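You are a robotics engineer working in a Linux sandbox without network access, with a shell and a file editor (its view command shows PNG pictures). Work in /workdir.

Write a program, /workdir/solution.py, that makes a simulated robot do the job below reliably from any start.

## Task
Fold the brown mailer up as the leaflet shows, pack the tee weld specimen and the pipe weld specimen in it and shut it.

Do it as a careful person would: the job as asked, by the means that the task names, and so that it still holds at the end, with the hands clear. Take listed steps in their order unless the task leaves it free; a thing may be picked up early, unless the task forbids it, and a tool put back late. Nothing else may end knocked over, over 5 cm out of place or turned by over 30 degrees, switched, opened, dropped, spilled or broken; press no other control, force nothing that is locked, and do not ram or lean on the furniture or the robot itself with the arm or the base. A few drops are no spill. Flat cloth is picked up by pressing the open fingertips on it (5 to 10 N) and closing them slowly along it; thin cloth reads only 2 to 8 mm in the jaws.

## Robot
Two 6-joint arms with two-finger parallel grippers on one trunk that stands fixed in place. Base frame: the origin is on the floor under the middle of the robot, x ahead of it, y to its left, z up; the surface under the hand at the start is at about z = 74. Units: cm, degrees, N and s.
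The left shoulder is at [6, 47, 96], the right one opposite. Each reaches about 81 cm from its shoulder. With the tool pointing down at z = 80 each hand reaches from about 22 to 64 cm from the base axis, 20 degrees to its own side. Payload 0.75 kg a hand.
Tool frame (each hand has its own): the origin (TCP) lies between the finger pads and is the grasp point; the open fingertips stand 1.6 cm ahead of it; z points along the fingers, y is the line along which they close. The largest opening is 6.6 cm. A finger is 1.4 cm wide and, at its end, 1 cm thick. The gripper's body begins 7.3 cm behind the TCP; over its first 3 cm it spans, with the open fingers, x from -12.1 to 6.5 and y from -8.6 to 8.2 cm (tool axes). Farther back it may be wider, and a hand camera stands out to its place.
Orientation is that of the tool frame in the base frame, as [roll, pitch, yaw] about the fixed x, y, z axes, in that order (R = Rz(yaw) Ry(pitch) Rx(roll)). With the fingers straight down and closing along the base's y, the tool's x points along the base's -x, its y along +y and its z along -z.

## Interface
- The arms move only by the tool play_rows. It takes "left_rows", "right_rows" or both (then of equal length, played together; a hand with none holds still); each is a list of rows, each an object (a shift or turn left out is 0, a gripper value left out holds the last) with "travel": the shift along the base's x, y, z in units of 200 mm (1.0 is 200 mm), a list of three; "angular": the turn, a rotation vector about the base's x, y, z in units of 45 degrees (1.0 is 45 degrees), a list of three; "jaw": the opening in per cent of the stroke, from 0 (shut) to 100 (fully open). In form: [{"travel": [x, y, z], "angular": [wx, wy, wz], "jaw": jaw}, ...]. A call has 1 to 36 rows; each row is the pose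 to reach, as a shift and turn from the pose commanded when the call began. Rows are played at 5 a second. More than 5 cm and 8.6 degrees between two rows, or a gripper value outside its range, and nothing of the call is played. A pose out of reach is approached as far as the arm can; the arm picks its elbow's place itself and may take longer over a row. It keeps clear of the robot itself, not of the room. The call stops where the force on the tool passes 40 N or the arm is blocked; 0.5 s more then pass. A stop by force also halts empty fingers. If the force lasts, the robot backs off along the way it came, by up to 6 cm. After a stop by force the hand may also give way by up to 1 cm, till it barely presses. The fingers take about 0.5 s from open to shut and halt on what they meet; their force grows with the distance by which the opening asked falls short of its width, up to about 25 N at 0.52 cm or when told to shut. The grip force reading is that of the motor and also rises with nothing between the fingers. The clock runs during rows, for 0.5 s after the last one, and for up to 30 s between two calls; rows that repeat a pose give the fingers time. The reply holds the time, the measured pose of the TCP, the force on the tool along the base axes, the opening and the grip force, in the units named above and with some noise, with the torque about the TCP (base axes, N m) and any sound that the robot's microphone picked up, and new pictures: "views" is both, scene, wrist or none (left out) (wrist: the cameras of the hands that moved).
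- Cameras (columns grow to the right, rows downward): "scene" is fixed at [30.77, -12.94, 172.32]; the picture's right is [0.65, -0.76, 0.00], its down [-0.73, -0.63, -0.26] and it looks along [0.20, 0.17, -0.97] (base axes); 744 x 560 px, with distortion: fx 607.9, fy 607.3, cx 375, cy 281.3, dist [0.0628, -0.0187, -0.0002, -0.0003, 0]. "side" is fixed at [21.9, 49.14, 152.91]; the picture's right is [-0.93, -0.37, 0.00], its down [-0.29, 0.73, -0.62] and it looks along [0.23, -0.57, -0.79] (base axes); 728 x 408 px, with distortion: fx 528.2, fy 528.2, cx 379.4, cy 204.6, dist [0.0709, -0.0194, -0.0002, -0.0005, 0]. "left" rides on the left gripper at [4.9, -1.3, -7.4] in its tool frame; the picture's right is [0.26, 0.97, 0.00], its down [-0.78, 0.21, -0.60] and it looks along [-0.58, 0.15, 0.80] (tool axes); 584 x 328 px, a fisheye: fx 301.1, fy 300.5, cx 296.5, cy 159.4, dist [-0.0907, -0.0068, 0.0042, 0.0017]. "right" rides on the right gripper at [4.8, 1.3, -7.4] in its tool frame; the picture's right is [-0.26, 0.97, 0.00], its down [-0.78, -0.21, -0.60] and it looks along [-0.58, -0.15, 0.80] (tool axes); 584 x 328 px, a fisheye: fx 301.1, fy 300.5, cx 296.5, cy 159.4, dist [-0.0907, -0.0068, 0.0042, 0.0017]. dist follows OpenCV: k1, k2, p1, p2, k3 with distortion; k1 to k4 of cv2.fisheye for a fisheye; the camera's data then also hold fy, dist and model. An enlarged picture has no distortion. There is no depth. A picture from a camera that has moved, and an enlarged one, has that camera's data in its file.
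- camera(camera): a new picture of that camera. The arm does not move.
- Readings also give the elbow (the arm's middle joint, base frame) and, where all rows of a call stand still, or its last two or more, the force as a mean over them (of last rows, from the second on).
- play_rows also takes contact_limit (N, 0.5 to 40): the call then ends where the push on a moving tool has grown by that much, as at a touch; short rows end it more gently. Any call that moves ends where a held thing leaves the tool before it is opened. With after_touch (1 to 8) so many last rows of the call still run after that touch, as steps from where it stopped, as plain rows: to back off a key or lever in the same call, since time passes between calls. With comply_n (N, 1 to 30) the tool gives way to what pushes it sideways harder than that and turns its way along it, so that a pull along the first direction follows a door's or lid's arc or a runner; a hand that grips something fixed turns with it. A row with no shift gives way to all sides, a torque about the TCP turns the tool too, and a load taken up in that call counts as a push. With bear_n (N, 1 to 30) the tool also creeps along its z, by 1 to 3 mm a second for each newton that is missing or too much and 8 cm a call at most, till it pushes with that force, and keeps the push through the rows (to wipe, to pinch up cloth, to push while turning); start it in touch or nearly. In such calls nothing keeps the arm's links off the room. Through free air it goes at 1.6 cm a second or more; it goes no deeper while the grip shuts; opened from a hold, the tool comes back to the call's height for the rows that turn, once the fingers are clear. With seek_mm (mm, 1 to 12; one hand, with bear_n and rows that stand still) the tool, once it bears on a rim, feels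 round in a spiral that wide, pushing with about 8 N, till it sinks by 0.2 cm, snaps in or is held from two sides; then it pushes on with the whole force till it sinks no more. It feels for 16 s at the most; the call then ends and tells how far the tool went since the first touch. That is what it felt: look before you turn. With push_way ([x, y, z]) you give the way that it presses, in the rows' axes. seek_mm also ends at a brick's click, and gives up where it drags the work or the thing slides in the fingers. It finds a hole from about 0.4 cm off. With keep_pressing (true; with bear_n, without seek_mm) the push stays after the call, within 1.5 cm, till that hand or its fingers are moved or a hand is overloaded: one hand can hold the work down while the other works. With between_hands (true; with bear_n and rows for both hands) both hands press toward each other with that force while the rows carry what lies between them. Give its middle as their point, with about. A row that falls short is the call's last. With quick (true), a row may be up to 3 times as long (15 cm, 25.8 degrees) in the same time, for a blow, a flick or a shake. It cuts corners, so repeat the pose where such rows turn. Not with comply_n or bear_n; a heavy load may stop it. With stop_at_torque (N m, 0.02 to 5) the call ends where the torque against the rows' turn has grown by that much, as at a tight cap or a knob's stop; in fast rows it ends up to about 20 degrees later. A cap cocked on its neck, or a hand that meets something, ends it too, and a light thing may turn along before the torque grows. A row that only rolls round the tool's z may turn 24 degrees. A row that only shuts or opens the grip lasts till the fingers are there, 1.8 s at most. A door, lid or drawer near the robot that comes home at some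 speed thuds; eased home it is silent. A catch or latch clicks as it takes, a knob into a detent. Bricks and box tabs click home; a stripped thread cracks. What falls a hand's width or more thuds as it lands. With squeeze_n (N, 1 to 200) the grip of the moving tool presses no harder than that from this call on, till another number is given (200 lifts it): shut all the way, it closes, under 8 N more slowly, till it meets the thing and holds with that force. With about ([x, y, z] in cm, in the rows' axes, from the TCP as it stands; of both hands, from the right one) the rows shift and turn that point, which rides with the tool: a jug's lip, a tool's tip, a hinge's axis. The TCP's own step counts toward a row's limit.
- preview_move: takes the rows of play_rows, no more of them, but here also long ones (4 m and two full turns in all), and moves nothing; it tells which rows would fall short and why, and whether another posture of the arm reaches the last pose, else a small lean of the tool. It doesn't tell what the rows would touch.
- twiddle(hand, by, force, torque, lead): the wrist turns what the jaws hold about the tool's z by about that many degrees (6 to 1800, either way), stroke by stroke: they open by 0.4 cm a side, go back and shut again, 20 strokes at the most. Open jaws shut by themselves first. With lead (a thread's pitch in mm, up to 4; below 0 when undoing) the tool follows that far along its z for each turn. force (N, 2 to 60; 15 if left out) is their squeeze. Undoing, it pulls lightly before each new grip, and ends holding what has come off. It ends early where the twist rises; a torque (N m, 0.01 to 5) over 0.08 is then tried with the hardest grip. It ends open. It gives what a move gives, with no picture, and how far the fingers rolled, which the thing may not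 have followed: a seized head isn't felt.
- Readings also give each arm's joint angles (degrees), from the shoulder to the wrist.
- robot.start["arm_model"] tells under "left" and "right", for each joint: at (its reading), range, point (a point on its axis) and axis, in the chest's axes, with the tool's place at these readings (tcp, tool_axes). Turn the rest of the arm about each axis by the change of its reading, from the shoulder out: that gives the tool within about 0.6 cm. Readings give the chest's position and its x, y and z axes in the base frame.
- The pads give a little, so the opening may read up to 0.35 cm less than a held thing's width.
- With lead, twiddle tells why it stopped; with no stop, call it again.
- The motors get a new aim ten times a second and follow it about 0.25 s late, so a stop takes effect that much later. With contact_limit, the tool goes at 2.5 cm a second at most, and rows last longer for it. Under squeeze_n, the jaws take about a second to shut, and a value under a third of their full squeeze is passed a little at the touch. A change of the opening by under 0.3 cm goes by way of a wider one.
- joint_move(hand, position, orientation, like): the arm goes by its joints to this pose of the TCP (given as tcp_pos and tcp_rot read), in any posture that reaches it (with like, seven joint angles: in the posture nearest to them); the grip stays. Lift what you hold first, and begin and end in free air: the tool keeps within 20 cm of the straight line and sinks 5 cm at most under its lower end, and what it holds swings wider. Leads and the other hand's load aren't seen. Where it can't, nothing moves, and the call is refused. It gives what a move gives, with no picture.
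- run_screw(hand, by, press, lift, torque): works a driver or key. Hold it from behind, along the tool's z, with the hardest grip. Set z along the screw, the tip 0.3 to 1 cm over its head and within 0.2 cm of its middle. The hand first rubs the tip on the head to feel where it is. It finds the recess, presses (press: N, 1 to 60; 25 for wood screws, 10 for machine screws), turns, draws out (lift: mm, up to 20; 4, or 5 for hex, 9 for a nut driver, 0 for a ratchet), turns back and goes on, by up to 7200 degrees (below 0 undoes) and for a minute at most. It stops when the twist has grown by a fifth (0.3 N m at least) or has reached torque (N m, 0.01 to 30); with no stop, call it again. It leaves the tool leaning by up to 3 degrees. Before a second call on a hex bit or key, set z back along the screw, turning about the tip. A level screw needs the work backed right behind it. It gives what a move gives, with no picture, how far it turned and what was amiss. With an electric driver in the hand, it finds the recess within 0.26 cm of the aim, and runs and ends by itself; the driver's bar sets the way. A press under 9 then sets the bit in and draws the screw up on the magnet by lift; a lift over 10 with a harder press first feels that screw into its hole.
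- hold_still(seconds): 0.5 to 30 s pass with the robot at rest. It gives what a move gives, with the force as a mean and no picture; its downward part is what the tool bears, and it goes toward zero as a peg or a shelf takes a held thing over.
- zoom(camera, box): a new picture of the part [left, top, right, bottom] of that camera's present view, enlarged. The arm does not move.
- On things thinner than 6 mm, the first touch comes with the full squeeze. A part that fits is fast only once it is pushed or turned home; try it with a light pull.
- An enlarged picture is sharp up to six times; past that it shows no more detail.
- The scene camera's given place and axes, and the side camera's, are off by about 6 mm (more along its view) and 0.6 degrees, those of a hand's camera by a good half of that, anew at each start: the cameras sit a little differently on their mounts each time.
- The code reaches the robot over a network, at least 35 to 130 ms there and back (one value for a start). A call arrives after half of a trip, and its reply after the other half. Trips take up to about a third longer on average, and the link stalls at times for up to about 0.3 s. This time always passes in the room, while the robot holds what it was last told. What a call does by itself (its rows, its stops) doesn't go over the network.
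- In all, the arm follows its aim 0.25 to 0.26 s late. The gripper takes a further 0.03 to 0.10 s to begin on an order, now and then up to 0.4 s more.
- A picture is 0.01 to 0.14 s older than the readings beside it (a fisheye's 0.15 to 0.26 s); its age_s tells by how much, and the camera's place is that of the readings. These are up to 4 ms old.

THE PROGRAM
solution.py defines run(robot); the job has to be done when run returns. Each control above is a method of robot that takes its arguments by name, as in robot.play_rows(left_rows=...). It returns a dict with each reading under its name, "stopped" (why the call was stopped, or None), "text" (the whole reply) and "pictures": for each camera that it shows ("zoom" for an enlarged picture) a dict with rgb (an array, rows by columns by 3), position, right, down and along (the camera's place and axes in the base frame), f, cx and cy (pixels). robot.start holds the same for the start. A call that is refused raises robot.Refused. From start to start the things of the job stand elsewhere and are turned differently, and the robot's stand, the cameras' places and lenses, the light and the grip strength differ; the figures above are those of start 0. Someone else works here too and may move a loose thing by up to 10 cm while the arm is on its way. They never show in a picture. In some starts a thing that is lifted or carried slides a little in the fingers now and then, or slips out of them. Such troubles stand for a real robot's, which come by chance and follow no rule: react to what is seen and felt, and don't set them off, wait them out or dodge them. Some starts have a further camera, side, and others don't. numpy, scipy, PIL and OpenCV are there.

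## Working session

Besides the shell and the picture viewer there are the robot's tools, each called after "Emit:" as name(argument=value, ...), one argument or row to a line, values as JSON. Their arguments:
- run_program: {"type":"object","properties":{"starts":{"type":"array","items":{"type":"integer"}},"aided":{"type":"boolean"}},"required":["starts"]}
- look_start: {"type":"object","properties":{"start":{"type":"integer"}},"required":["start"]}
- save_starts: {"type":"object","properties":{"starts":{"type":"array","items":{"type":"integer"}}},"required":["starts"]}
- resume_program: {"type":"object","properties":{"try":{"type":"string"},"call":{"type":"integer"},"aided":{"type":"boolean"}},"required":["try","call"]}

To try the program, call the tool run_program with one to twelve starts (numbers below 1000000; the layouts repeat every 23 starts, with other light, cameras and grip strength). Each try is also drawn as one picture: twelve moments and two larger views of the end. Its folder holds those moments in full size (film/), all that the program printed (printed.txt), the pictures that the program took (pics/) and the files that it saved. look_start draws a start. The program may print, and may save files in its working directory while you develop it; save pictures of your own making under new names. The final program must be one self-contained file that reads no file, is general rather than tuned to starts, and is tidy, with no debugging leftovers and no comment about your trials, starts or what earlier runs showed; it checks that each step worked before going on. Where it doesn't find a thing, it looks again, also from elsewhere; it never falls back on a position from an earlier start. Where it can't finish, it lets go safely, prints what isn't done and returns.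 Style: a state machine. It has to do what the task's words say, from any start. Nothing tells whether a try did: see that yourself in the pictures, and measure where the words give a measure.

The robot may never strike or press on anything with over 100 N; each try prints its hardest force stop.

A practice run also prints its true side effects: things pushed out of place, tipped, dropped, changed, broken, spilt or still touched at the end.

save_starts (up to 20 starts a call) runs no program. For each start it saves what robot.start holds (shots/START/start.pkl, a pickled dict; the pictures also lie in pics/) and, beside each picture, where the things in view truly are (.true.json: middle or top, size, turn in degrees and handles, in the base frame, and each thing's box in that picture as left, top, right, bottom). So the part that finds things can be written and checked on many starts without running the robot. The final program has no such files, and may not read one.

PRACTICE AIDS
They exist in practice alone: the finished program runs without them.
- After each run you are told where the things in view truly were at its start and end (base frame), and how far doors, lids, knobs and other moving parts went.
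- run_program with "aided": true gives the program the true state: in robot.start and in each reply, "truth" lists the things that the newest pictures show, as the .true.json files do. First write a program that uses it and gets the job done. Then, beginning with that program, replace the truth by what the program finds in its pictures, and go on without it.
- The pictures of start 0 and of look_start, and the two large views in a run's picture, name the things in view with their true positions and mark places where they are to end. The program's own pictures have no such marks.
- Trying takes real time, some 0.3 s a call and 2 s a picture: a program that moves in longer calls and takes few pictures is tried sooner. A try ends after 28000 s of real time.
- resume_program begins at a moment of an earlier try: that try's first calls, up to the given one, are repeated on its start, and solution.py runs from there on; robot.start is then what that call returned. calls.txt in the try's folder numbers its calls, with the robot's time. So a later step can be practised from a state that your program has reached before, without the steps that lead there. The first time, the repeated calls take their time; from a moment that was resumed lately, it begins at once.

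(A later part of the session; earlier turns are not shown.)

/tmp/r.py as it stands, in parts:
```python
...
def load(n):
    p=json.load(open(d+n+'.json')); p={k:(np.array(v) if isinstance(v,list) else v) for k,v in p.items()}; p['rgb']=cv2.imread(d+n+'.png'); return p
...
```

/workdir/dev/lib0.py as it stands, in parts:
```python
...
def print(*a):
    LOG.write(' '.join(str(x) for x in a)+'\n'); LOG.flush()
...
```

```bash
cd /workdir; cat dev/see.py dev/cali.py
```

```text
# ---------------------------------------------------------------- seeing the flat blank

def colours(view):
    """Adds to a view how brown and how bright each pixel is, the table being white."""
    image = cv2.GaussianBlur(view.rgb.astype(np.float32), (0, 0), 0.7)
    small = image[::4, ::4].reshape(-1, 3)
    small = small[(small.max(1) < 252) & (small.min(1) > 20)]
    blue = small[:, 2]
    white = np.median(small[blue >= np.percentile(blue, 88)], 0)
    image = image / white
    view.light = image.mean(2)
    view.brown = (image[..., 0] - image[..., 2]) / (image[..., 0] + image[..., 2] + 0.25)
    card = view.brown[view.brown > 0.1]
    view.brown /= np.median(card) if len(card) > 300 else 0.22
    return view


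class Box:
    """The mailer's place on the table and the angle of each crease."""

    def __init__(self, x, y, yaw, angles=None):
        self.x, self.y, self.yaw = x, y, yaw
        self.angles = dict.fromkeys(NAMES[1:], 0.0) if angles is None else dict(angles)

    def copy(self):
        return Box(self.x, self.y, self.yaw, self.angles)

    @property
    def R(self):
        return rot(Z, self.yaw)

    @property
    def origin(self):
        return vec(self.x, self.y, TABLE)

    def world(self, *p):
        return self.origin + np.asarray(p[0] if len(p) == 1 else p, float) @ self.R.T

    def local(self, p):
        return (p - self.origin) @ self.R


def table_grid(step, x=(0, 90), y=(-60, 60)):
    xs, ys = np.arange(*x, step), np.arange(*y, step)
    return np.stack(np.broadcast_arrays(xs[:, None], ys[None], TABLE), -1)


def find_blank(view, yaws=range(-180, 180, 3)):
    """The flat blank's best place in a view, and the share of it that was seen."""
    step, half = 0.6, 48
    grid = table_grid(step, (-10, 95), (-65, 65))
    pixels = view.project(grid)
    seen = view.inside(pixels) & ((grid - view.position) @ view.axes[:, 2] > 1)
    card = (seen & (sample(view.brown, pixels) > 0.55)).astype(np.float32)
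    table = (seen & (card == 0) & (sample(view.light, pixels) > 0.55)).astype(np.float32)
    best = (-np.inf, None)
    for yaw in yaws:
        shape = np.zeros((2 * half + 1,) * 2, np.uint8)
        for panel in PANELS.values():
            corners = np.array(panel[3]) @ rot(Z, yaw)[:2, :2].T / step + half
            cv2.fillPoly(shape, [np.round(corners[:, ::-1] * 8).astype(np.int32)], 1, shift=3)
        ring = (cv2.dilate(shape, np.ones((7, 7), np.uint8)) - shape).astype(np.float32)
        shape = shape.astype(np.float32)
        score = (cv2.matchTemplate(card, shape - ring, cv2.TM_CCORR) - cv2.matchTemplate(table, shape, cv2.TM_CCORR))
        i, j = np.unravel_index(score.argmax(), score.shape)
        best = max(best, (score[i, j] / shape.sum(), (*grid[i + half, j + half, :2], yaw)))
    return Box(*best[1]), best[0]


RIM = flat_rim(0.45)


def image_normals(view, points, tangents, outward):
    pixels = view.project(points)
    t = view.project(points + 0.1 * tangents) - pixels
    n = np.c_[t[:, 1], -t[:, 0]] / np.maximum(np.linalg.norm(t, axis=1), 1e-6)[:, None]
    flip = ((view.project(points + 0.1 * outward) - pixels) * n).sum(1) < 0
    return pixels, np.where(flip[:, None], -n, n)


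def find_rim(view, pixels, normals, reach):
    """Along each normal, the step from card to table: its distance and whether it is clear."""
    s = np.arange(-reach - 4, reach + 4.01, 0.5)
    line = pixels[:, None] + s[None, :, None] * normals[:, None]
    brown = sample(view.brown, line)
    card = np.clip(brown, 0, 1)
    table = np.clip((sample(view.light, line) - 0.4) / 0.2, 0, 1) * (1 - card)

    def mean(a, lo, hi):
        c = np.cumsum(np.pad(a, ((0, 0), (1, 0))), 1)
        i = np.arange(8, len(s) - 8)
        return (c[:, i + hi] - c[:, i + lo]) / (hi - lo)

    clear = np.minimum(mean(card, -8, -3), mean(table, 3, 8))
    score = clear + 0.5 * (mean(card, -3, 0) - mean(card, 1, 4)) - 0.1 * np.abs(s[8:-8]) / reach
    i = score.argmax(1)
    window = np.take_along_axis(brown, (i + 8)[:, None] + np.arange(-5, 6), 1)
    share = np.clip((window - window[:, -1:]) / np.maximum(window[:, :1] - window[:, -1:], 1e-3), 0, 1)
    ok = (clear[np.arange(len(i)), i] > 0.55) & view.inside(pixels, 5)
    return s[8:-8][i] + 0.5 * (share.sum(1) - 5.5), ok


def pixel_slopes(view, points, normals):
    """Pixels along each normal per cm that the point moves along x, y and z."""
    here = view.project(points)
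    return np.stack([((view.project(points + 0.01 * e) - here) * normals).sum(1) * 100 for e in EYE], 1)


def locate_camera(view, box, reaches=(24, 16, 10, 6, 4, 3, 3)):
    """Moves the view's camera so that the flat blank fits; returns what that tells (information matrix)."""
    points, outward = box.world(RIM[0] + 0.1 * Z), RIM[1] @ box.R.T
    tangents = np.cross(Z, outward)
    for reach in reaches:
        pixels, normals = image_normals(view, points, tangents, outward)
        distance, ok = find_rim(view, pixels, normals, reach)
        if ok.sum() < 50:
            return None
        slopes = pixel_slopes(view, points[ok], normals[ok])
        J = -np.c_[slopes, np.cross(points[ok] - view.position, slopes)]
        span = np.linalg.norm(view.position - box.origin)
        damping = np.diag([1, 1, 1, span ** 2, span ** 2, span ** 2]) * (reach / span) ** 2
        step, scale = np.zeros(6), max(0.5, reach / 4)
        for _ in range(6):
            w = 1 / (1 + ((distance[ok] - J @ step) / scale) ** 2)
            information = J.T @ (w[:, None] * J)
            step = np.linalg.solve(information + damping, J.T @ (w * distance[ok]))
        view.position, view.axes = view.position + step[:3], rot_of(step[3:]) @ view.axes
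    view.misfit = np.median(np.abs(distance[ok] - J @ step))
    view.count = ok.sum()
    return information / 2.0 ** 2 if view.misfit < 0.6 else None


# ---------------------------------------------------------------- calibration of the arms on the flat blank

DOWN = np.diag([-1.0, 1.0, -1.0])


def tool(spin, tilt=0.0, toward=0.0):
    """Tool axes: the gripper's overhang points to the azimuth spin, the fingers lean by tilt toward an azimuth."""
    return rot(vec(sind(toward), -cosd(toward), 0), tilt) @ rot(Z, spin) @ DOWN


class Shot:
    """A hand camera's picture together with the arm's readings."""

    def __init__(self, arm, picture):
        self.arm, self.q, self.R = arm, arm.q.copy(), arm.read[1]
        self.view = colours(View(picture))
        self.read = (self.view.position.copy(), self.view.axes.copy())
        self.view.position, self.view.axes = self.camera(arm.offset, arm.mount)

    def camera(self, offset, mount):
        D, t = self.arm.correction(self.q, offset)
        position = self.read[0] + self.R @ mount[:3]
        return D @ position + t, D @ rot_of(self.R @ np.radians(mount[3:])) @ self.read[1]

    def measure(self, box, search):
        """Finds where the camera truly was against the flat blank."""
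        view = self.view
        if search:
            seen, share = find_blank(view, box.yaw + np.arange(-9, 10, 3))
            if share < 0.15 or np.linalg.norm(seen.origin - box.origin) > 9:
                return False
            D = box.R @ seen.R.T
            view.position, view.axes = box.origin + D @ (view.position - seen.origin), D @ view.axes
        information = locate_camera(view, box)
        if information is None:
            return False
        _, _, axes, points = self.arm.chain(self.q)
        play = np.r_[np.cross(axes, view.position - points).T, axes.T] * np.radians([.08, .08, .1, .2, .2, .25])
        spread = np.linalg.inv(information + 1e-3 * np.eye(6)) + play @ play.T
        self.whiten = np.linalg.inv(np.linalg.cholesky(spread))
        self.against = (box.local(view.position), box.R.T @ view.axes)
        return True

    def misfit(self, offset, mount, box):
        position, axes = self.camera(offset, mount)
        return self.whiten @ np.r_[box.world(self.against[0]) - position, rotvec(box.R @ self.against[1] @ axes.T)]


def fit_arms(arms, groups):
    """Fits joint offsets, camera mounts and the blank's places to the shots. groups: [(box, shots)]."""
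    spread = np.array(([1.0, 1.5, 1.5, 2.0, 2.5, 2.5] + [0.3] * 3 + [0.3] * 3) * 2 + [5, 5, 5] * len(groups))
    start = np.concatenate([np.r_[a.offset, a.mount] for a in arms] + [[b.x, b.y, b.yaw] for b, _ in groups])
    prior = np.r_[np.zeros(24), start[24:]]

    def residuals(x):
        out = [(x - prior) / spread]
        for g, (_, shots) in enumerate(groups):
            box = Box(*x[24 + 3 * g:27 + 3 * g])
            for shot in shots:
                i = 12 * arms.index(shot.arm)
                r = shot.misfit(x[i:i + 6], x[i + 6:i + 12], box)
                out.append(r / (1 + r @ r / 25) ** 0.25)
        return np.concatenate(out)

    fit = least_squares(residuals, start, x_scale=spread, ftol=1e-4, max_nfev=25)
    for i, arm in enumerate(arms):
        arm.offset, arm.mount = fit.x[12 * i:12 * i + 6], fit.x[12 * i + 6:12 * i + 12]
        arm.aim = arm.chain(arm.aim_q)[:2]
    for g, (box, _) in enumerate(groups):
        box.x, box.y, box.yaw = fit.x[24 + 3 * g:27 + 3 * g]
    return fit
```

```bash
cd /workdir; cat dev/task.py dev/dbg.py dev/dj.py dev/mk.py
```

```text
# ---------------------------------------------------------------- the job

OPEN = STROKE
HOME_Q = vec(55, 20, 75, 0, 85, 55)
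CALIBRATION = ((0, 0, 0, 27), (-45, 10, -50, 24), (-80, 25, -90, 22), (-165, 15, -70, 24), (-110, 0, 0, 22),
               (70, 15, -70, 24), (0, 35, -90, 22), (0, 20, -10, 20), (20, 0, 0, 18), (-30, 40, -120, 20))


def clearance(R, jaw):
    """How far the lowest corner of the fingers lies under their middle."""
    return abs(R[2, 1]) * (1.0 + jaw / 2) + abs(R[2, 0]) * 0.7


class Job(Body):
    """Places and azimuths are given in the box frame for the right side; s = -1 mirrors them."""

    def __init__(self, robot):
        super().__init__(robot)
        self.box = None

    def hand(self, s):
        return self.right if s > 0 else self.left

    def at(self, s, x, y, z):
        return self.box.world(s * x, y, z)

    def facing(self, s, spin, tilt=0.0, toward=0.0):
        return self.box.R @ (tool(spin, tilt, toward) if s > 0 else tool(180 - spin, tilt, 180 - toward))

    def park_pose(self, arm):
        return vec(30, 38 * arm.side, 92), tool(0), OPEN

    # ------------------------------------------------------------ finding and calibrating

    def survey(self):
        for arm in self.arms.values():
            self.jump(arm, *self.park_pose(arm)[:2])
        self.box, share = find_blank(colours(View(self.picture('scene'))))
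        if share < 0.4:
            raise Trouble('the flat mailer was not found')

    def calibrate(self):
        shots = []
        for arm in (self.left, self.right):
            s, count = arm.side, 0
            for spin, tilt, toward, height in CALIBRATION:
                R = tool(spin * s, tilt, toward * s)
                sight = R @ unit((-0.58, 0.15 * s, 0.8))
                tip = self.box.world(-4 * s, 3, 0) - sight * height / max(-sight[2], 0.6) - R @ vec(4.9, 0, -9)
                tip[0], tip[2] = np.clip(tip[0], 28, 42), max(tip[2], TABLE + 8)
                while arm.solve(tip, R, HOME_Q, 5) is None and tip[1] * s < 40:
                    tip[1] += 2 * s
                self.go(arm, (tip, R))
                self.wait(0.7)
                shot = Shot(arm, self.picture(arm.name))
                if shot.measure(self.box, search=True):
                    shots.append(shot)
                    count += 1
            self.go(arm, self.park_pose(arm))
            if count < 6:
                raise Trouble('the %s hand saw too little of the mailer' % arm.name)
        fit_arms([self.left, self.right], [(self.box, shots)])

    # ------------------------------------------------------------ touching

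    def press(self, spots, depth=0.5, level=CARD):
        """Sets hands down on the card or the table. spots: arm -> (point on the table, R, jaw)."""
        def pose(arm, height):
            point, R, jaw = spots[arm]
            return point + (level + clearance(R, jaw) + height) * Z, R, jaw
        self.move({arm: [pose(arm, 3), pose(arm, 0.8)] for arm in spots})
        self.settle(*spots)
        self.move({arm: [pose(arm, -depth)] for arm in spots}, speed=2.5, hold=1)
        return {arm: arm.pose()[0][2] - pose(arm, 0)[0][2] for arm in spots}

    def rise(self, *arms, by=4.0):
        self.move({arm: [(arm.aim[0] + by * Z, None, None)] for arm in arms}, speed=8)

    def drag(self, goal, grips):
        """Slides the mailer to goal with both hands pressing on it. grips: arm -> (x, y) in the box frame."""
        start = self.box
        turn = wrap(goal.yaw - start.yaw)
        stages = [Box(start.x + f * (goal.x - start.x), start.y + f * (goal.y - start.y), start.yaw + f * turn)
                  for f in np.linspace(0, 1, 2 + int(abs(turn) / 8))]
        paths = {}
        for arm, spot in grips.items():
            for tilt in (0, 12, 24, 36, None):
                if tilt is None:
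                    raise Trouble('the %s hand cannot follow the mailer' % arm.name)
                R = tool(0, tilt, -55 * arm.side)
                path = [(b.world(*spot, 0), R, 0.0) for b in stages]
                if all(arm.solve(p, R, HOME_Q, 8) is not None for p, _, _ in path):
                    break
            paths[arm] = path
        self.move({arm: [(path[0][0] + 10 * Z, *path[0][1:])] for arm, path in paths.items()})
        felt = self.press({arm: path[0] for arm, path in paths.items()})
        self.note('drag pressed', felt.values())
        self.move({arm: [(vec(p[0], p[1], arm.aim[0][2]), R, jaw) for p, R, jaw in path[1:]]
                   for arm, path in paths.items()}, speed=5, hold=2)
        self.note('dragged')
        self.rise(*grips, by=10)
        self.box = Box(goal.x, goal.y, goal.yaw, start.angles)

    def peel(self, arm, hinge, out, width, R, to):
        """Raises a flap that lies flat: a finger presses on its edge and takes it along by friction."""
        def pose(reach, height):
            return hinge + (reach + 1.0) * out + (height + clearance(R, 0)) * Z, R, 0.0
        felt = self.press({arm: (hinge + (width + 1.5) * out, R, 0.0)}, depth=0.45, level=0)[arm]
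        floor = np.clip(felt, -0.15, 0.3)
        self.note('peel touched', felt)
        self.go(arm, pose(width + 0.3, floor - 0.2), pose(width - 0.8, floor - 0.15), speed=2.5, hold=1)
        self.note('peel pushed')
        for a in [a for a in (15, 30, 45, 60, 75, 90, 105) if a <= to]:
            reach = width - np.interp(a, (15, 45, 75), (0.8, 0.6, 0.2))
            self.go(arm, pose(reach * cosd(a), reach * sind(a) - np.interp(a, (30, 90), (0, 1.2))), speed=4)
            self.note('peel', a)

    # ------------------------------------------------------------ steps

    def square_up(self):
        goal = Box(min(self.box.x, 34.0), 0, -90)
        self.drag(goal, {self.left: (-14, 0), self.right: (14, 0)})
        self.look()

    def lift_wing(self):
        hold = self.facing(1, 135, 25, 45)
        R = self.facing(1, 90, 21, 72)
        self.move({self.left: [(self.at(1, -6, 16.7, 6), hold, 0)], self.right: [(self.at(1, 15, 16.7, 6), R, 0)]})
        self.note('holder', self.press({self.left: (self.at(1, -6, 16.7, 0), hold, 0)}).values())
        self.peel(self.right, self.at(1, WING_X, 16.7, 0), self.box.R @ X, 4.94, R, 75)
        self.go(self.right, (self.at(1, 14, 16.7, 5.5),), (self.at(1, 14, 16.7, 9),), speed=8)
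        self.rise(self.left)
        self.box.angles['wingR'] = 35
        self.look()

    def lift_lid(self):
        hold = self.facing(1, 135, 30, 20)
        self.move({self.left: [(self.at(1, -7, -1, 8), hold, 0)],
                   self.right: [(self.at(1, 9.5, 17, 9), self.facing(1, 90, 25, 90), OPEN)]})
        self.note('holder', self.press({self.left: (self.at(1, -7, -1, 0), hold, 0)}).values())

        def pose(angle, x=WING_X, jaw=0.0):
            R = self.facing(1, 90, np.interp(angle, (0, 40, 100), (25, 25, 45)), 90)
            grip = self.at(1, x, HALF_Y + 11.5 * cosd(angle) - 3.4 * sind(angle), 11.5 * sind(angle) + 3.4 * cosd(angle))
            return grip + 1.2 * R[:, 2], R, jaw
        self.go(self.right, pose(0, 10.0, OPEN), speed=8)
        self.settle(self.right)
        self.go(self.right, pose(0, WING_X, 2.0), pose(0), speed=6, hold=2, squeeze_n=6)
        self.note('wing gripped')
        for a in (10, 30, 60, 80, 100):
            self.go(self.right, *[pose(b) for b in np.arange(a - (10 if a == 10 else 30 if a == 60 else 20), a + 1, 5)[1:]], speed=6)
            self.note('lid', a)
        self.go(self.right, *[pose(b) for b in range(95, 50, -5)], speed=8)
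        self.go(self.right, pose(55, 10, OPEN), squeeze_n=200)
        self.note('let go')
        self.go(self.right, (self.right.aim[0] - 6 * self.right.aim[1][:, 2],))
        self.rise(self.left)
        self.box.angles.update(back=50, wingR=44)
        self.look()


import pickle, traceback
np.set_printoptions(precision=2, suppress=True, linewidth=190)
LOG = open('log.txt', 'w')
_print = print
def log(*a):
    LOG.write(' '.join(str(x) for x in a) + '\n'); LOG.flush()
SHORT = {'front wall': 'front', 'back wall': 'back', 'lid': 'lid', 'tuck flap': 'tuck'}
for _n, _s in (('right', 'R'), ('left', 'L')):
    SHORT.update({_n + ' front ear': 'fear' + _s, _n + ' back ear': 'bear' + _s, _n + ' lid wing': 'wing' + _s,
                  _n + ' outer wall': 'outer' + _s, _n + ' wall top': 'top' + _s, _n + ' inner wall': 'inner' + _s})
def truth(reply):
    out = {}
    for t in reply.get('truth', []):
        n = t['name'].replace('brown mailer', '').strip()
        if t['name'] == 'brown mailer': out['box'] = (*t['centre'], t['yaw'], t['tilt'])
        elif n in SHORT and 'now' in t: out[SHORT[n]] = t['now']
        elif 'specimen' in n: out[n.split()[0]] = (*t['centre'], t['yaw'], t['tilt'])
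    return out
def tstr(reply):
    t = truth(reply)
    return str(t.get('box')) + ' ' + ' '.join('%s=%.0f' % (k, t[k]) for k in NAMES if k in t and abs(t[k]) > 1.5)


import os
TAG = ['']
class DevJob(Job):
    nlook = 0
    def note(self, *a):
        a = [list(np.round(list(x), 2)) if hasattr(x, '__iter__') and not isinstance(x, str) else round(x, 2) if isinstance(x, float) else x for x in a]
        o = ' '.join(str(x).replace('np.float64', '') for x in a) + ' t%.0f #%d ' % (self.reply['clock'], self.robot.n)
        for arm in self.arms.values():
            if arm.pose()[0][2] < 100 and abs(self.box.local(arm.pose()[0])[0]) < 26 and self.moved.get(arm.name, True) :
                o += '%s%s e%s F%s g%.1f ' % (arm.name[0], self.box.local(arm.pose()[0]), arm.error() @ self.box.R, np.round(vec(*self.reply[arm.name + '_ft_force']) @ self.box.R).astype(int), arm.gap)
        self.moved = dict(left=False, right=False)
        log(o + '| ' + tstr(self.reply))
    moved = {}
    def play(self, steps, **k):
        for a in steps: self.moved[a.name] = True
        return super().play(steps, **k)
    def true_box(self, reply):
        t = truth(reply)
        if 'MOCK' in globals(): MOCK.box = self.box.copy(); return
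        g = self.gauge
        p = g[0] @ vec(*t['box'][:3]) + g[1]
        self.box.x, self.box.y, self.box.yaw = p[0], p[1], t['box'][3] + g[2]
        for k in NAMES:
            if k in t: self.box.angles[k] = t[k]
    def calibrate(self):
        super().calibrate()
        t = truth(self.seen)['box']; d = self.box.yaw - t[3]; D = rot(Z, d)
        self.gauge = (D, self.box.origin - D @ vec(t[0], t[1], 74), d)
        log('cal', [(a.offset, a.mount) for a in self.arms.values()], self.box.origin, self.box.yaw, t)
    def look_pose(self, s):
        return self.at(s, 22, -4.5, 19), self.facing(s, 160, 25, 160), OPEN
    def look(self):
        if 'MOCK' in globals(): MOCK.box = self.box.copy()
        self.move({self.hand(s): [self.look_pose(s)] for s in (1, -1)})
        self.wait(0.7)
        rec = dict(expect=self.box.copy().__dict__, views=[], truth={})
        for arm in self.arms.values():
            sh = Shot(arm, self.picture(arm.name)); sh.view.light = sh.view.brown = None
            rec['views'].append(sh.view.__dict__); rec['truth'].update(truth(self.seen)); self.true_box(self.seen)
        v = View(self.robot.start['pictures']['scene']) if 'scene' in self.robot.start['pictures'] else self.scene0
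        self.scene0 = v
        c = v.project(self.box.world(0, 3, 4)); r = 30 * v.f[0] / np.linalg.norm(self.box.origin - v.position)
        z = self.robot.zoom(camera='scene', box=[int(max(0, c[0] - r)), int(max(0, c[1] - r)), int(min(v.w, c[0] + r)), int(min(v.h, c[1] + r))])
        rec['views'].append(View(z['pictures']['zoom']).__dict__); rec['truth'].update(truth(z)); self.true_box(z)
        rec['box'] = self.box.copy().__dict__
        pickle.dump(rec, open('look%03d.pkl' % self.robot.n, 'wb'))
        log('LOOK #%d' % self.robot.n, rec['truth'].get('box'), ' '.join('%s=%.0f' % (k, v) for k, v in self.box.angles.items() if abs(v) > 1.5))
    def save(self, name):
        d = {k: v for k, v in self.__dict__.items() if k not in ('robot', 'reply', 'seen', 'arms', 'left', 'right', 'box')}
        pickle.dump((self.robot.n, {k: (v.__dict__, 'View') if isinstance(v, View) else v for k, v in d.items()}, {h: a.__dict__ for h, a in self.arms.items()}, self.box and self.box.__dict__), open('state_%s.pkl' % name, 'wb'))
        log('== done', name, 'call', self.robot.n, 't', self.reply['clock'])

class Counter:
    def __init__(self, robot): self.r = robot; self.n = 0; self.start = robot.start; self.Refused = robot.Refused
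    def __getattr__(self, k):
        def f(**a):
            out = getattr(self.r, k)(**a); self.n += 1
            if out.get('stopped') or 'out of reach' in out.get('text', ''): log('!! #%d' % self.n, out.get('stopped'), [l for l in out['text'].split('\n') if 'reach' in l])
            return out
        return f

def run(robot):
    robot = Counter(robot)
    try:
        if RESUME:
            import base64, zlib
            n, d, arms, box = pickle.loads(zlib.decompress(base64.b64decode(RESUME)))
            job = DevJob.__new__(DevJob); job.robot = robot; robot.n = n; job.arms = {}
            for k, v in d.items():
                if isinstance(v, tuple) and len(v) == 2 and isinstance(v[1], str) and v[1] == 'View': o = View.__new__(View); o.__dict__ = v[0]; v = o
                setattr(job, k, v)
            for h in HANDS: job.arms[h] = Arm.__new__(Arm); job.arms[h].__dict__ = arms[h]
            job.left, job.right = job.arms['left'], job.arms['right']
            job.box = Box(0, 0, 0); job.box.__dict__ = box; job.reply = dict(clock=0)
            if 'MOCK' in globals():
                for h, a in job.arms.items(): MOCK.cmd[h] = a.order; MOCK.q[h] = a.q
        else:
            job = DevJob(robot)
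        for step in STEPS:
            TAG[0] = step
            eval('job.' + step + ('' if '(' in step else '()')); job.save(step.replace('(', '_').replace(')', '').replace(',', '_'))
    except Exception:
        log(traceback.format_exc()[-900:])
"""mk.py [RUNDIR:STATE] step... -> solution.py (dev build)"""
import sys,glob,pickle,base64,zlib,ast,os
os.chdir('/workdir'); a=sys.argv[1:]; res=''
if ':' in a[0]:
    r,st=a.pop(0).split(':'); d=sorted(glob.glob(f'runs/{r}*'))[0]; D=pickle.load(open(f'{d}/state_{st}.pkl','rb'))
    def strip(x):
        if isinstance(x,dict): return {k:(None if k in('rgb','light','brown') else strip(v)) for k,v in x.items()}
        if isinstance(x,tuple): return tuple(strip(v) for v in x)
        return x
    D=strip(D); res=base64.b64encode(zlib.compress(pickle.dumps(D))).decode(); print('resume',os.path.basename(d),'call',D[0])
parts=[p for p in 'geo arm see cali fit items task task2 task3 dbg dj'.split() if os.path.exists(f'dev/{p}.py')]
s=''.join(open(f'dev/{p}.py').read() for p in parts)+f'\nRESUME={res!r}\nSTEPS={a!r}\n'; ast.parse(s); open('solution.py','w').write(s)
```

```bash
cd /workdir; cat dev/mock.py dev/mont.py; python3 dev/mk.py survey calibrate square_up lift_wing lift_lid; time python3 dev/mock.py 14; tail -40 w/mock/log.txt | cut -c1-200
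```

```text
"""Kinematic stand-in: python3 dev/mock.py START  (runs solution.py in w/mock)"""
import sys,os,pickle,json,copy
os.makedirs('/workdir/w/mock',exist_ok=True); os.chdir('/workdir/w/mock')
G={'__name__':'sol'}; exec(compile(open('/workdir/solution.py').read(),'solution.py','exec'),G); globals().update({k:v for k,v in G.items() if not k.startswith('__')})
class Refused(Exception): pass
class Mock:
    Refused=Refused
    def __init__(s,st):
        s.start=pickle.load(open(f'/workdir/shots/{st}/start.pkl','rb')); s.t=0; s.n=0; s.np=0
        s.things=json.load(open(f'/workdir/shots/{st}/pics/000_scene.true.json'))['things']; s.start['truth']=s.things
        t=[t for t in s.things if t['name']=='brown mailer'][0]; s.box=Box(*t['centre'][:2],t['yaw'])
        s.a={h:Arm(h,s.start) for h in HANDS}; s.cmd={h:a.read for h,a in s.a.items()}; s.q={h:a.q.copy() for h,a in s.a.items()}; s.jaw={h:6.6 for h in HANDS}
        s.mount={}
        for h,a in s.a.items():
            v=View(s.start['pictures'][h]); p,R=a.read; s.mount[h]=((v.position-p)@R,R.T@v.axes)
        s.trace=[]
    def reply(s,text=''):
        r=dict(stopped=None,text=text,clock=s.t,pictures={},truth=s.things); s.n+=1
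        for h,a in s.a.items():
            p,R=a.chain(s.q[h])[:2]; p[2]=max(p[2],74.0+1.0*abs(R[2,1])*(1+s.jaw[h]/2)+0.7*abs(R[2,0]))
            r.update({h+'_tcp_pos':list(p-1.6*R[:,2]),h+'_tcp_rot':list(Rotation.from_matrix(R).as_euler('xyz',degrees=True)),h+'_joint angles':list(np.insert(s.q[h],2,0)),h+'_finger_gap':s.jaw[h],h+'_ft_force':[0,0,0],h+'_gripper_force':0})
        return r
    def joint_move(s,hand,position,orientation,like=None):
        R=from_euler(orientation); p=vec(*position)+1.6*R[:,2]; q=s.a[hand].solve(p,R,vec(*like)[JOINTS],0)
        assert q is not None; s.q[hand]=q; s.cmd[hand]=(p,R); s.t+=2; return s.reply()
    def play_rows(s,left_rows=None,right_rows=None,views=None,**k):
        json.dumps([left_rows,right_rows,k]); out={}
        for h,rows in (('left',left_rows),('right',right_rows)):
            if rows is None: continue
            assert 1<=len(rows)<=36; p0,R0=s.cmd[h]; p0=p0-1.6*R0[:,2]; pl,Rl=p0,R0; out[h]=[]
            for r in rows:
                p=p0+20*vec(*r['travel']); R=rot_of(np.radians(45*vec(*r['angular'])))@R0
                assert np.linalg.norm(p-pl)<=5 and np.degrees(np.linalg.norm(rotvec(R@Rl.T)))<=8.6,'row too long'; pl,Rl=p,R
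                q=s.a[h].solve(p+1.6*R[:,2],R,s.q[h],0); assert q is not None,('reach',h,p); s.q[h]=q; s.jaw[h]=r['jaw']*.066; s.cmd[h]=(p+1.6*R[:,2],R); out[h].append((*s.cmd[h],s.jaw[h],q))
        assert len({len(v) for v in out.values()})==1
        n=len(next(iter(out.values())))
        for i in range(n): s.trace.append({h:out[h][i] if h in out else (*s.cmd[h],s.jaw[h],s.q[h]) for h in HANDS}|{'tag':G.get('TAG',[''])[0],'call':s.n+1})
        s.t+=0.5+0.2*n; r=s.reply()
        if views in('wrist','both'): r['pictures']={h:s.pic(h) for h in out}
        return r
    def hold_still(s,seconds): s.t+=seconds; return s.reply()
    def pic(s,cam,box=None):
        p=dict(s.start['pictures'][cam]); s.np+=1
        if cam in HANDS:
            t,R=s.a[cam].chain(s.q[cam])[:2]; ax=R@s.mount[cam][1]; p.update(position=t+R@s.mount[cam][0],right=ax[:,0],down=ax[:,1],along=ax[:,2])
        if box is not None:
            k=744/(box[2]-box[0]); p=dict(p,f=p['f']*k,fy=None,cx=(p['cx']-box[0])*k,cy=(p['cy']-box[1])*k,dist=None,model=None,rgb=np.zeros((int((box[3]-box[1])*k),744,3),np.uint8))
        v=View(p); im=np.full_like(p['rgb'],200); pl=placements(s.box.angles)
        for n in NAMES:
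            P=s.box.world(edge_points(PANELS[n][3],0.1)[0]@pl[n][0].T+pl[n][1]); cv2.fillPoly(im,[np.round(np.clip(v.project(P),-3e3,3e3)*16).astype(np.int32)],(190,150,100),cv2.LINE_AA,4)
        p['rgb']=im; return p
    def camera(s,camera): s.n+=1; return dict(pictures={camera:s.pic(camera)},text='',truth=s.things)
    def zoom(s,camera,box): s.n+=1; return dict(pictures={'zoom':s.pic(camera,box)},text='',truth=s.things)
m=Mock(int(sys.argv[1])); G['MOCK']=m; G['run'](m); print('calls',m.n,'pictures',m.np,'time',round(m.t))
if os.path.exists('/workdir/dev/clear.py'): exec(open('/workdir/dev/clear.py').read())
import sys,glob,cv2,numpy as np,os
# mont.py RUN cols width names...
def rd(run):
    ds=sorted(glob.glob('/workdir/runs/*'))
    return ds[int(run)] if run.startswith('-') else [d for d in ds if int(os.path.basename(d).split('_')[0])==int(run)][0]
d=rd(sys.argv[1]); cols=int(sys.argv[2]); W=int(sys.argv[3])
fs=[f for n in sys.argv[4:] for f in sorted(glob.glob(f'{d}/{n}.png')+glob.glob(f'{d}/{n}.jpg'))]
ims=[]
for f in fs:
    im=cv2.imread(f); im=cv2.resize(im,(W,int(im.shape[0]*W/im.shape[1])),interpolation=cv2.INTER_AREA)
    cv2.putText(im,os.path.basename(f)[:-4],(4,16),0,0.55,(0,0,255),2); ims.append(im)
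rows=[]
for i in range(0,len(ims),cols):
    r=ims[i:i+cols]; Hh=max(x.shape[0] for x in r)
    r=[np.pad(x,((0,Hh-x.shape[0]),(0,0),(0,0))) for x in r]
    r+= [np.zeros_like(r[0])]*(cols-len(r)); rows.append(np.hstack(r))
cv2.imwrite('/workdir/w/a.png',np.vstack(rows)); print(d,len(fs))
calls 132 pictures 30 time 161
== done survey call 3 t 4
cal [(array([ 0.07, -0.04,  0.06, -0.03, -0.03,  0.09]), array([-0.1 ,  0.01,  0.09, -0.01,  0.07, -0.  ])), (array([ 0.07, -0.05,  0.07, -0.03, -0.04,  0.1 ]), array([-0.1 , -0.01,  0.1 ,  0.02,  0.0
== done calibrate call 65 t 80.20000000000005
drag pressed [(-0.14), (-0.13)] t89 #72 l[-14.04   0.1    0.01] e[-0.04  0.1   0.36] F[0 0 0] g0.0 r[14.05  0.1   0.02] e[0.05 0.1  0.37] F[0 0 0] g0.0 | (36.5, -0.2, 74.1, -88.0, 0) 
dragged t90 #73 l[-13.79  -1.65   0.74] e[0.48 0.32 1.09] F[0 0 0] g0.0 r[13.25 -2.59  0.74] e[-0.45  0.35  1.09] F[0 0 0] g0.0 | (36.5, -0.2, 74.1, -88.0, 0) 
LOOK #79 (36.5, -0.2, 74.1, -88.0, 0) 
== done square_up call 79 t 96.10000000000002
holder [(-0.05)] t106 #86 l[-5.8  17.17  0.53] e[0.2  0.47 0.45] F[0 0 0] g0.0 r[14.7  17.23  6.8 ] e[-0.3   0.53  0.8 ] F[0 0 0] g0.0 | (36.5, -0.2, 74.1, -88.0, 0) 
peel touched 0.02 t112 #92 r[14.47 17.14  0.37] e[-0.18  0.44  0.47] F[0 0 0] g0.0 | (36.5, -0.2, 74.1, -88.0, 0) 
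peel pushed t114 #93 r[13.05 16.94  0.56] e[-0.3   0.24  0.35] F[0 0 0] g0.0 | (36.5, -0.2, 74.1, -88.0, 0) 
peel 15 t115 #94 r[12.51 17.35  3.44] e[-0.7   0.65  2.02] F[0 0 0] g0.0 | (36.5, -0.2, 74.1, -88.0, 0) 
peel 30 t116 #95 r[12.2  17.32  4.51] e[-0.68  0.62  2.04] F[0 0 0] g0.0 | (36.5, -0.2, 74.1, -88.0, 0) 
peel 45 t117 #96 r[11.97 16.93  3.5 ] e[-0.31  0.23  0.38] F[0 0 0] g0.0 | (36.5, -0.2, 74.1, -88.0, 0) 
peel 60 t118 #97 r[11.17 16.92  4.07] e[-0.31  0.22  0.39] F[0 0 0] g0.0 | (36.5, -0.2, 74.1, -88.0, 0) 
peel 75 t118 #98 r[10.13 16.91  4.43] e[-0.31  0.21  0.4 ] F[0 0 0] g0.0 | (36.5, -0.2, 74.1, -88.0, 0) 
LOOK #105 (36.5, -0.2, 74.1, -88.0, 0) wingR=35
== done lift_wing call 105 t 126.20000000000002
holder [(-0.14)] t137 #112 l[-7.04 -0.84  0.61] e[-0.04  0.16  0.36] F[0 0 0] g0.0 r[ 9.04 17.36  9.91] e[-0.46  0.36  0.91] F[0 0 0] g6.6 | (36.5, -0.2, 74.1, -88.0, 0) 
wing gripped t144 #118 r[ 7.8  17.28  2.72] e[-0.41  0.13  0.41] F[0 0 0] g0.0 | (36.5, -0.2, 74.1, -88.0, 0) 
lid 10 t145 #119 r[ 7.74 16.56  6.02] e[-0.47  0.18  1.76] F[0 0 0] g0.0 | (36.5, -0.2, 74.1, -88.0, 0) 
lid 30 t146 #120 r[ 7.85 14.04  9.27] e[-0.36  0.13  1.66] F[0 0 0] g0.0 | (36.5, -0.2, 74.1, -88.0, 0) 
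lid 60 t148 #121 r[ 7.85  8.64 12.05] e[-0.36  0.07  1.42] F[0 0 0] g0.0 | (36.5, -0.2, 74.1, -88.0, 0) 
lid 80 t150 #122 r[ 7.96  4.57 12.23] e[-0.25  0.03  1.25] F[0 0 0] g0.0 | (36.5, -0.2, 74.1, -88.0, 0) 
lid 100 t151 #123 r[8.22 0.59 9.97] e[ 0.01 -0.05  0.08] F[0 0 0] g0.0 | (36.5, -0.2, 74.1, -88.0, 0) 
let go t154 #125 r[ 9.77  9.77 11.72] e[-0.23  0.22  1.39] F[0 0 0] g6.6 | (36.5, -0.2, 74.1, -88.0, 0) 
LOOK #132 (36.5, -0.2, 74.1, -88.0, 0) back=50 wingR=44
== done lift_lid call 132 t 161.20000000000002
real	0m10.939s
user	0m10.962s
sys	0m0.148s
```

View /workdir/start0/pics/000_scene.png

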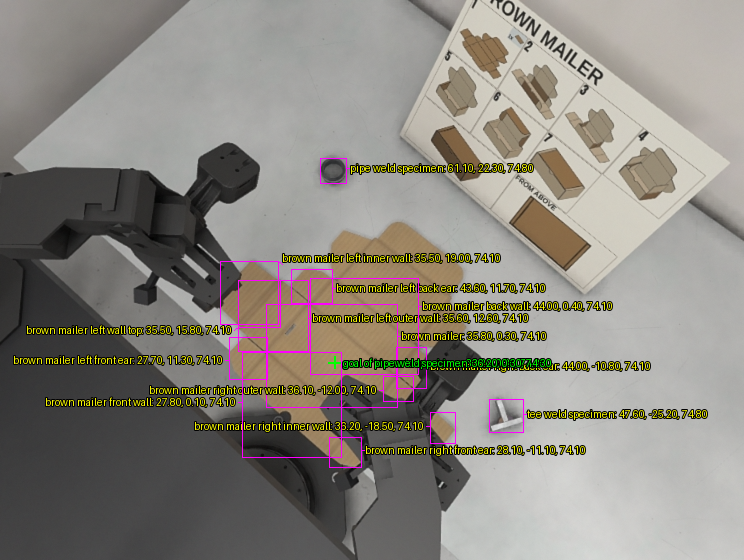

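Emit:
run_program(
  starts=[14],
  aided=true,
)

```text
start 14: the program ran to its end; ended at 185 s after 123 calls; force stops 0; side effects: none; picture: runs/017_start14/film.png
truly, at the start (base frame, cm): brown mailer middle [36.5, -0.2, 74.1], turned -88.0 degrees; tee weld specimen middle [54.1, -17.2, 74.8], turned -37.0 degrees; brown mailer inside top [36.9, -0.1, 74.3], turned -88.0 degrees; pipe weld specimen middle [53.1, 17.1, 74.8], turned 166.0 degrees; brown mailer left outer wall middle [36.0, 12.1, 74.1], turned to -0.0 degrees (shut 90.0, open 0.0); brown mailer left wall top middle [35.9, 15.4, 74.1], turned to -0.0 degrees (shut 90.0, open 0.0); brown mailer left back ear middle [44.0, 11.4, 74.1], turned to 0.0 degrees (shut 90.0, open 0.0); brown mailer left inner wall middle [35.8, 18.6, 74.1], turned to -0.0 degrees (shut 90.0, open 0.0); brown mailer left front ear middle [28.1, 10.8, 74.1], turned to -0.0 degrees (shut 90.0, open 0.0); brown mailer left lid wing middle [52.2, 10.8, 74.1], turned to 0.0 degrees (shut 90.0, open 0.0); brown mailer back wall middle [44.6, 0.2, 74.1], turned to -0.0 degrees (shut 90.0, open 0.0); brown mailer front wall middle [28.5, -0.5, 74.1], turned to -0.0 degrees (shut 90.0, open 0.0); brown mailer right front ear middle [29.0, -11.7, 74.1], turned to -0.0 degrees (shut 90.0, open 0.0); brown mailer right wall top middle [37.1, -15.7, 74.1], turned to -0.0 degrees (shut 90.0, open 0.0); brown mailer right inner wall middle [37.3, -18.9, 74.1], turned to -0.0 degrees (shut 90.0, open 0.0); brown mailer lid middle [52.6, 0.5, 74.1], turned to -0.0 degrees (shut 90.0, open 0.0)
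truly, at the end (base frame, cm): brown mailer middle [35.7, -0.1, 74.1], turned -84.0 degrees; tee weld specimen middle [54.1, -17.2, 74.8], turned -37.0 degrees; brown mailer inside top [36.1, 0.0, 74.3], turned -84.0 degrees; pipe weld specimen middle [53.1, 17.1, 74.8], turned 166.0 degrees; brown mailer left inner wall middle [33.7, 18.6, 74.2], turned to -0.0 degrees (shut 90.0, open 0.0); brown mailer right inner wall middle [37.8, -18.8, 74.2], turned to -0.0 degrees (shut 90.0, open 0.0); brown mailer left wall top middle [34.0, 15.4, 74.2], turned to 0.6 degrees (shut 90.0, open 0.0); brown mailer right wall top middle [37.4, -15.6, 74.2], turned to 0.5 degrees (shut 90.0, open 0.0); brown mailer right front ear middle [29.0, -12.1, 74.2], turned to 0.2 degrees (shut 90.0, open 0.0); brown mailer left outer wall middle [34.4, 12.1, 74.2], turned to 0.4 degrees (shut 90.0, open 0.0); brown mailer right outer wall middle [37.1, -12.3, 74.2], turned to 0.0 degrees (shut 90.0, open 0.0); brown mailer left front ear middle [26.6, 10.2, 74.2], turned to 1.1 degrees (shut 90.0, open 0.0); brown mailer left back ear middle [42.4, 12.0, 74.2], turned to 1.3 degrees (shut 90.0, open 0.0); brown mailer right back ear middle [44.9, -10.4, 74.2], turned to 0.1 degrees (shut 90.0, open 0.0); brown mailer front wall middle [27.7, -1.0, 74.2], turned to 0.1 degrees (shut 90.0, open 0.0); brown mailer left lid wing middle [50.6, 11.9, 74.2], turned to 1.3 degrees (shut 90.0, open 0.0)
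truly, parts that move: brown mailer left outer wall turns from 90 (shut) to 0 (open) degrees: -0 at the start, -0.1 to 1.5 on the way, 0.4 at the end; brown mailer left wall top turns from 90 (shut) to 0 (open) degrees: -0 at the start, -0 to 0.6 on the way, 0.6 at the end; brown mailer left back ear turns from 90 (shut) to 0 (open) degrees: 0 at the start, 0 to 1.6 on the way, 1.3 at the end; brown mailer left inner wall turns from 90 (shut) to 0 (open) degrees: -0 at the start, -0 to -0 on the way, -0 at the end; brown mailer left front ear turns from 90 (shut) to 0 (open) degrees: -0 at the start, -0 to 1.1 on the way, 1.1 at the end; brown mailer left lid wing turns from 90 (shut) to 0 (open) degrees: 0 at the start, 0 to 1.6 on the way, 1.3 at the end; brown mailer back wall turns from 90 (shut) to 0 (open) degrees: -0 at the start, -0 to -0 on the way, 0 at the end; brown mailer front wall turns from 90 (shut) to 0 (open) degrees: -0 at the start, -0 to 0.1 on the way, 0.1 at the end
```

```bash
cd /workdir; cut -c1-230 runs/017_start14/log.txt
```

```text
== done survey call 3 t 3.6
cal [(array([ 0.07,  0.09, -0.14,  2.39, -3.39, -1.39]), array([ 0.83, -0.15, -0.69,  0.42, -0.19,  0.01])), (array([-0.75, -0.01,  0.23, -0.28,  0.03,  0.74]), array([-0.34,  0.16,  0.18, -0.37,  0.1 , -0.01]))] [37.07 -0.7  74. 
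== done calibrate call 65 t 97.7
drag pressed [(0.12), (-0.0)] t108 #70 l[-13.97   0.07   0.27] e[0.03 0.07 0.62] F[-4 -2 18] g0.0 r[13.97  0.04  0.15] e[-0.03  0.04  0.5 ] F[ 0  0 16] g0.0 | (36.5, -0.2, 74.1, -88.0, 0) 
dragged t110 #71 l[-14.67  -1.86   0.32] e[0.1  0.86 0.67] F[7 9 1] g0.0 r[13.42 -2.53  0.17] e[0.2  0.86 0.52] F[-6  9  0] g0.0 | (34.6, 0.3, 74.1, -89.0, 0) 
LOOK #77 (34.4, 0.4, 74.2, -89.0, 0) 
== done square_up call 77 t 116.1
holder [(0.02)] t124 #81 l[-5.81 16.85  0.59] e[0.19 0.15 0.52] F[-9 -9 10] g0.0 r[14.94 16.66  5.96] e[-0.06 -0.04 -0.04] F[ 9 -8  2] g0.0 | (34.6, 0.2, 74.2, -89.0, 0) 
peel touched -0.18 t132 #87 r[14.7  16.8   0.17] e[0.05 0.1  0.27] F[ 12 -12   6] g0.0 | (34.6, 0.2, 74.2, -89.0, 0) 
peel pushed t133 #88 r[14.28 17.14  0.14] e[0.93 0.44 0.09] F[ 16 -15   7] g0.0 | (34.8, 0.1, 74.2, -89.0, 0) 
peel 15 t134 #89 r[14.27 17.19  0.99] e[ 1.06  0.49 -0.43] F[ 3  1 -9] g0.0 | (34.8, 0.1, 74.2, -88.0, 0) wingR=9
peel 30 t135 #90 r[14.1  17.25  1.98] e[ 1.21  0.55 -0.49] F[ 2  0 -8] g0.0 | (34.9, 0.1, 74.4, -88.0, 2) wingR=14 bearL=2 wingL=2
peel 45 t136 #91 r[13.61 17.43  2.84] e[ 1.33  0.73 -0.28] F[ 14 -11   2] g0.0 | (35.0, 0.0, 74.2, -88.0, 1) wingR=30
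peel 60 t137 #92 r[12.75 17.57  3.77] e[1.27 0.87 0.09] F[ 14 -13   4] g0.0 | (35.0, 0.0, 74.2, -88.0, 0) wingR=46
peel 75 t138 #93 r[11.81 17.71  4.37] e[1.38 1.01 0.34] F[ 16 -13   5] g0.0 | (35.1, -0.1, 74.2, -87.0, 0) wingR=58
LOOK #100 (35.0, 0.0, 74.2, -88.0, 0) wingR=26
== done lift_wing call 100 t 147.0
holder [(-0.07)] t157 #105 l[-6.87 -0.93  0.68] e[0.13 0.07 0.43] F[-9 -6 12] g0.0 r[ 9.41 17.05  8.96] e[-0.09  0.05 -0.04] F[ 9 -8  1] g6.6 | (35.1, -0.1, 74.1, -88.0, 0) wingR=26
wing gripped t166 #109 r[ 8.07 17.03  2.2 ] e[-0.14 -0.12 -0.12] F[ 8 -7  2] g0.0 | (35.8, -0.1, 74.1, -84.0, 0) wingR=22
lid 10 t167 #110 r[ 8.15 16.4   4.18] e[-0.06  0.02 -0.08] F[-13  14  -6] g0.0 | (35.8, -0.1, 74.1, -84.0, 0) wingR=22
lid 30 t168 #111 r[ 8.16 13.9   7.51] e[-0.05 -0.   -0.1 ] F[-13  12  -5] g0.0 | (35.8, -0.1, 74.1, -84.0, 0) wingR=22
lid 60 t170 #112 r[ 8.1   8.63 10.54] e[-0.11  0.06 -0.1 ] F[-12   8  -4] g0.0 | (35.8, -0.1, 74.1, -84.0, 0) wingR=22
lid 80 t172 #113 r[ 8.06  4.53 11.01] e[-0.15 -0.    0.03] F[-12   7  -4] g0.0 | (35.8, -0.1, 74.1, -84.0, 0) 
lid 100 t173 #114 r[8.13 0.61 9.98] e[-0.08 -0.03  0.09] F[-2  1  4] g0.0 | (35.8, -0.1, 74.1, -84.0, 0) 
let go t176 #116 r[ 9.93  9.58 10.35] e[-0.07  0.02  0.02] F[-12   9  -5] g6.6 | (35.8, -0.1, 74.1, -84.0, 0) wingR=22
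LOOK #123 (35.7, -0.1, 74.1, -84.0, 0) back=50 wingR=44
== done lift_lid call 123 t 184.7
```

View /workdir/runs/017_start14/film.png

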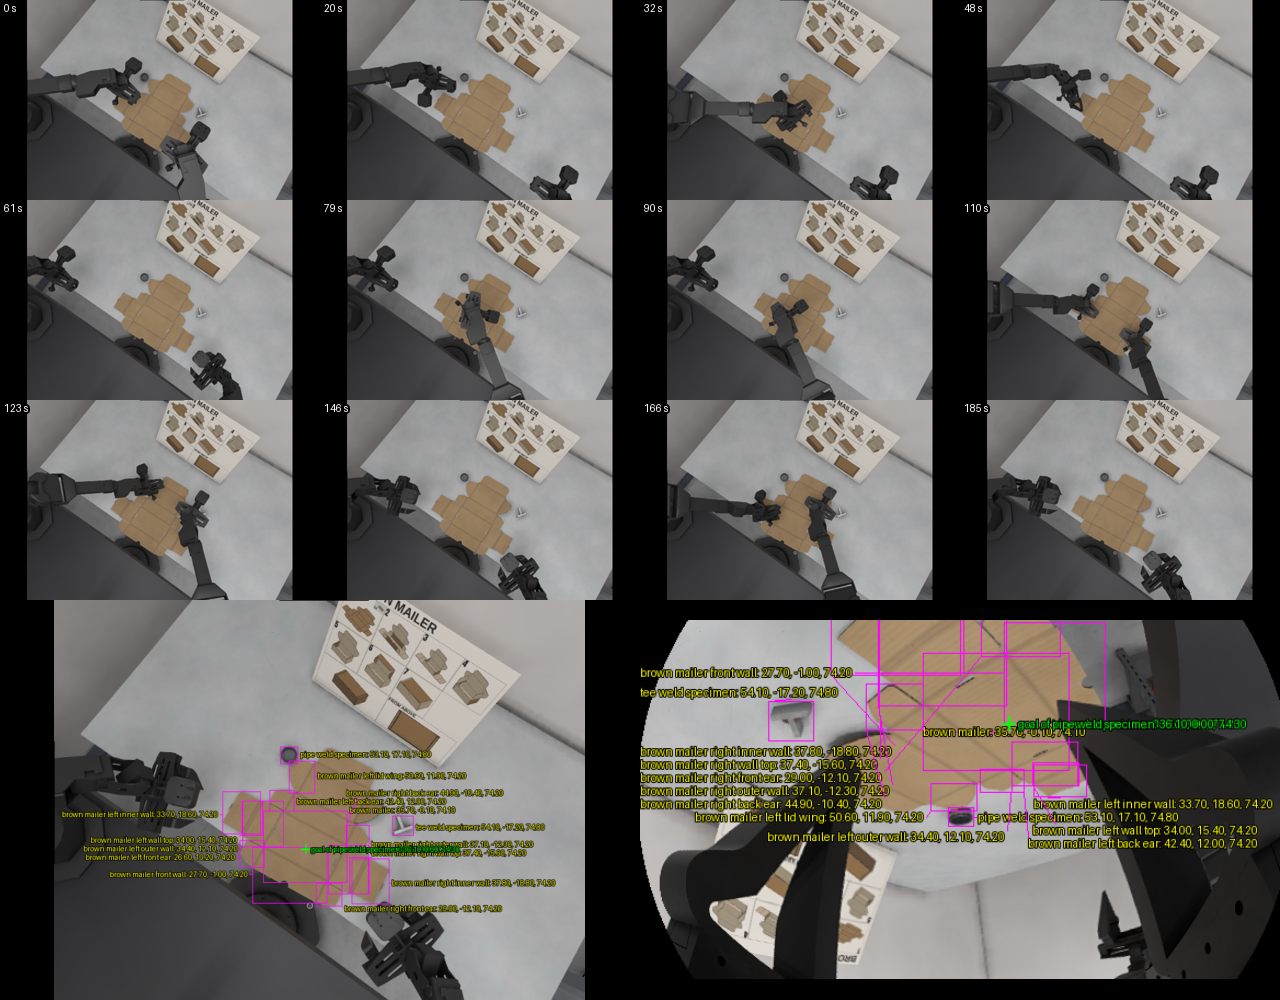

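```bash
cd /workdir; cat > dev/t_look.py <<'E'
import sys,pickle,glob,cv2,numpy as np
fs=sorted(glob.glob(f'/workdir/runs/{sys.argv[1]}*/look*.pkl')); f=fs[int(sys.argv[2])] if len(sys.argv)>2 else fs[-1]
r=pickle.load(open(f,'rb')); v=[x['rgb'] for x in r['views']]
a=np.vstack(v[:2]); b=cv2.resize(v[2],(int(v[2].shape[1]*a.shape[0]/v[2].shape[0]),a.shape[0]))
cv2.imwrite('/workdir/w/a.png',np.hstack([a,b])[...,::-1]); print(f,[x.shape for x in v])
E
python3 dev/t_look.py 017 1; ls runs/017_start14/film | head -20
```

```text
/workdir/runs/017_start14/look100.pkl [(328, 584, 3), (328, 584, 3), (564, 744, 3)]
00_0s.png
01_20s.png
02_32s.png
03_48s.png
04_61s.png
05_79s.png
06_90s.png
07_110s.png
08_123s.png
09_146s.png
10_166s.png
11_185s.png
```

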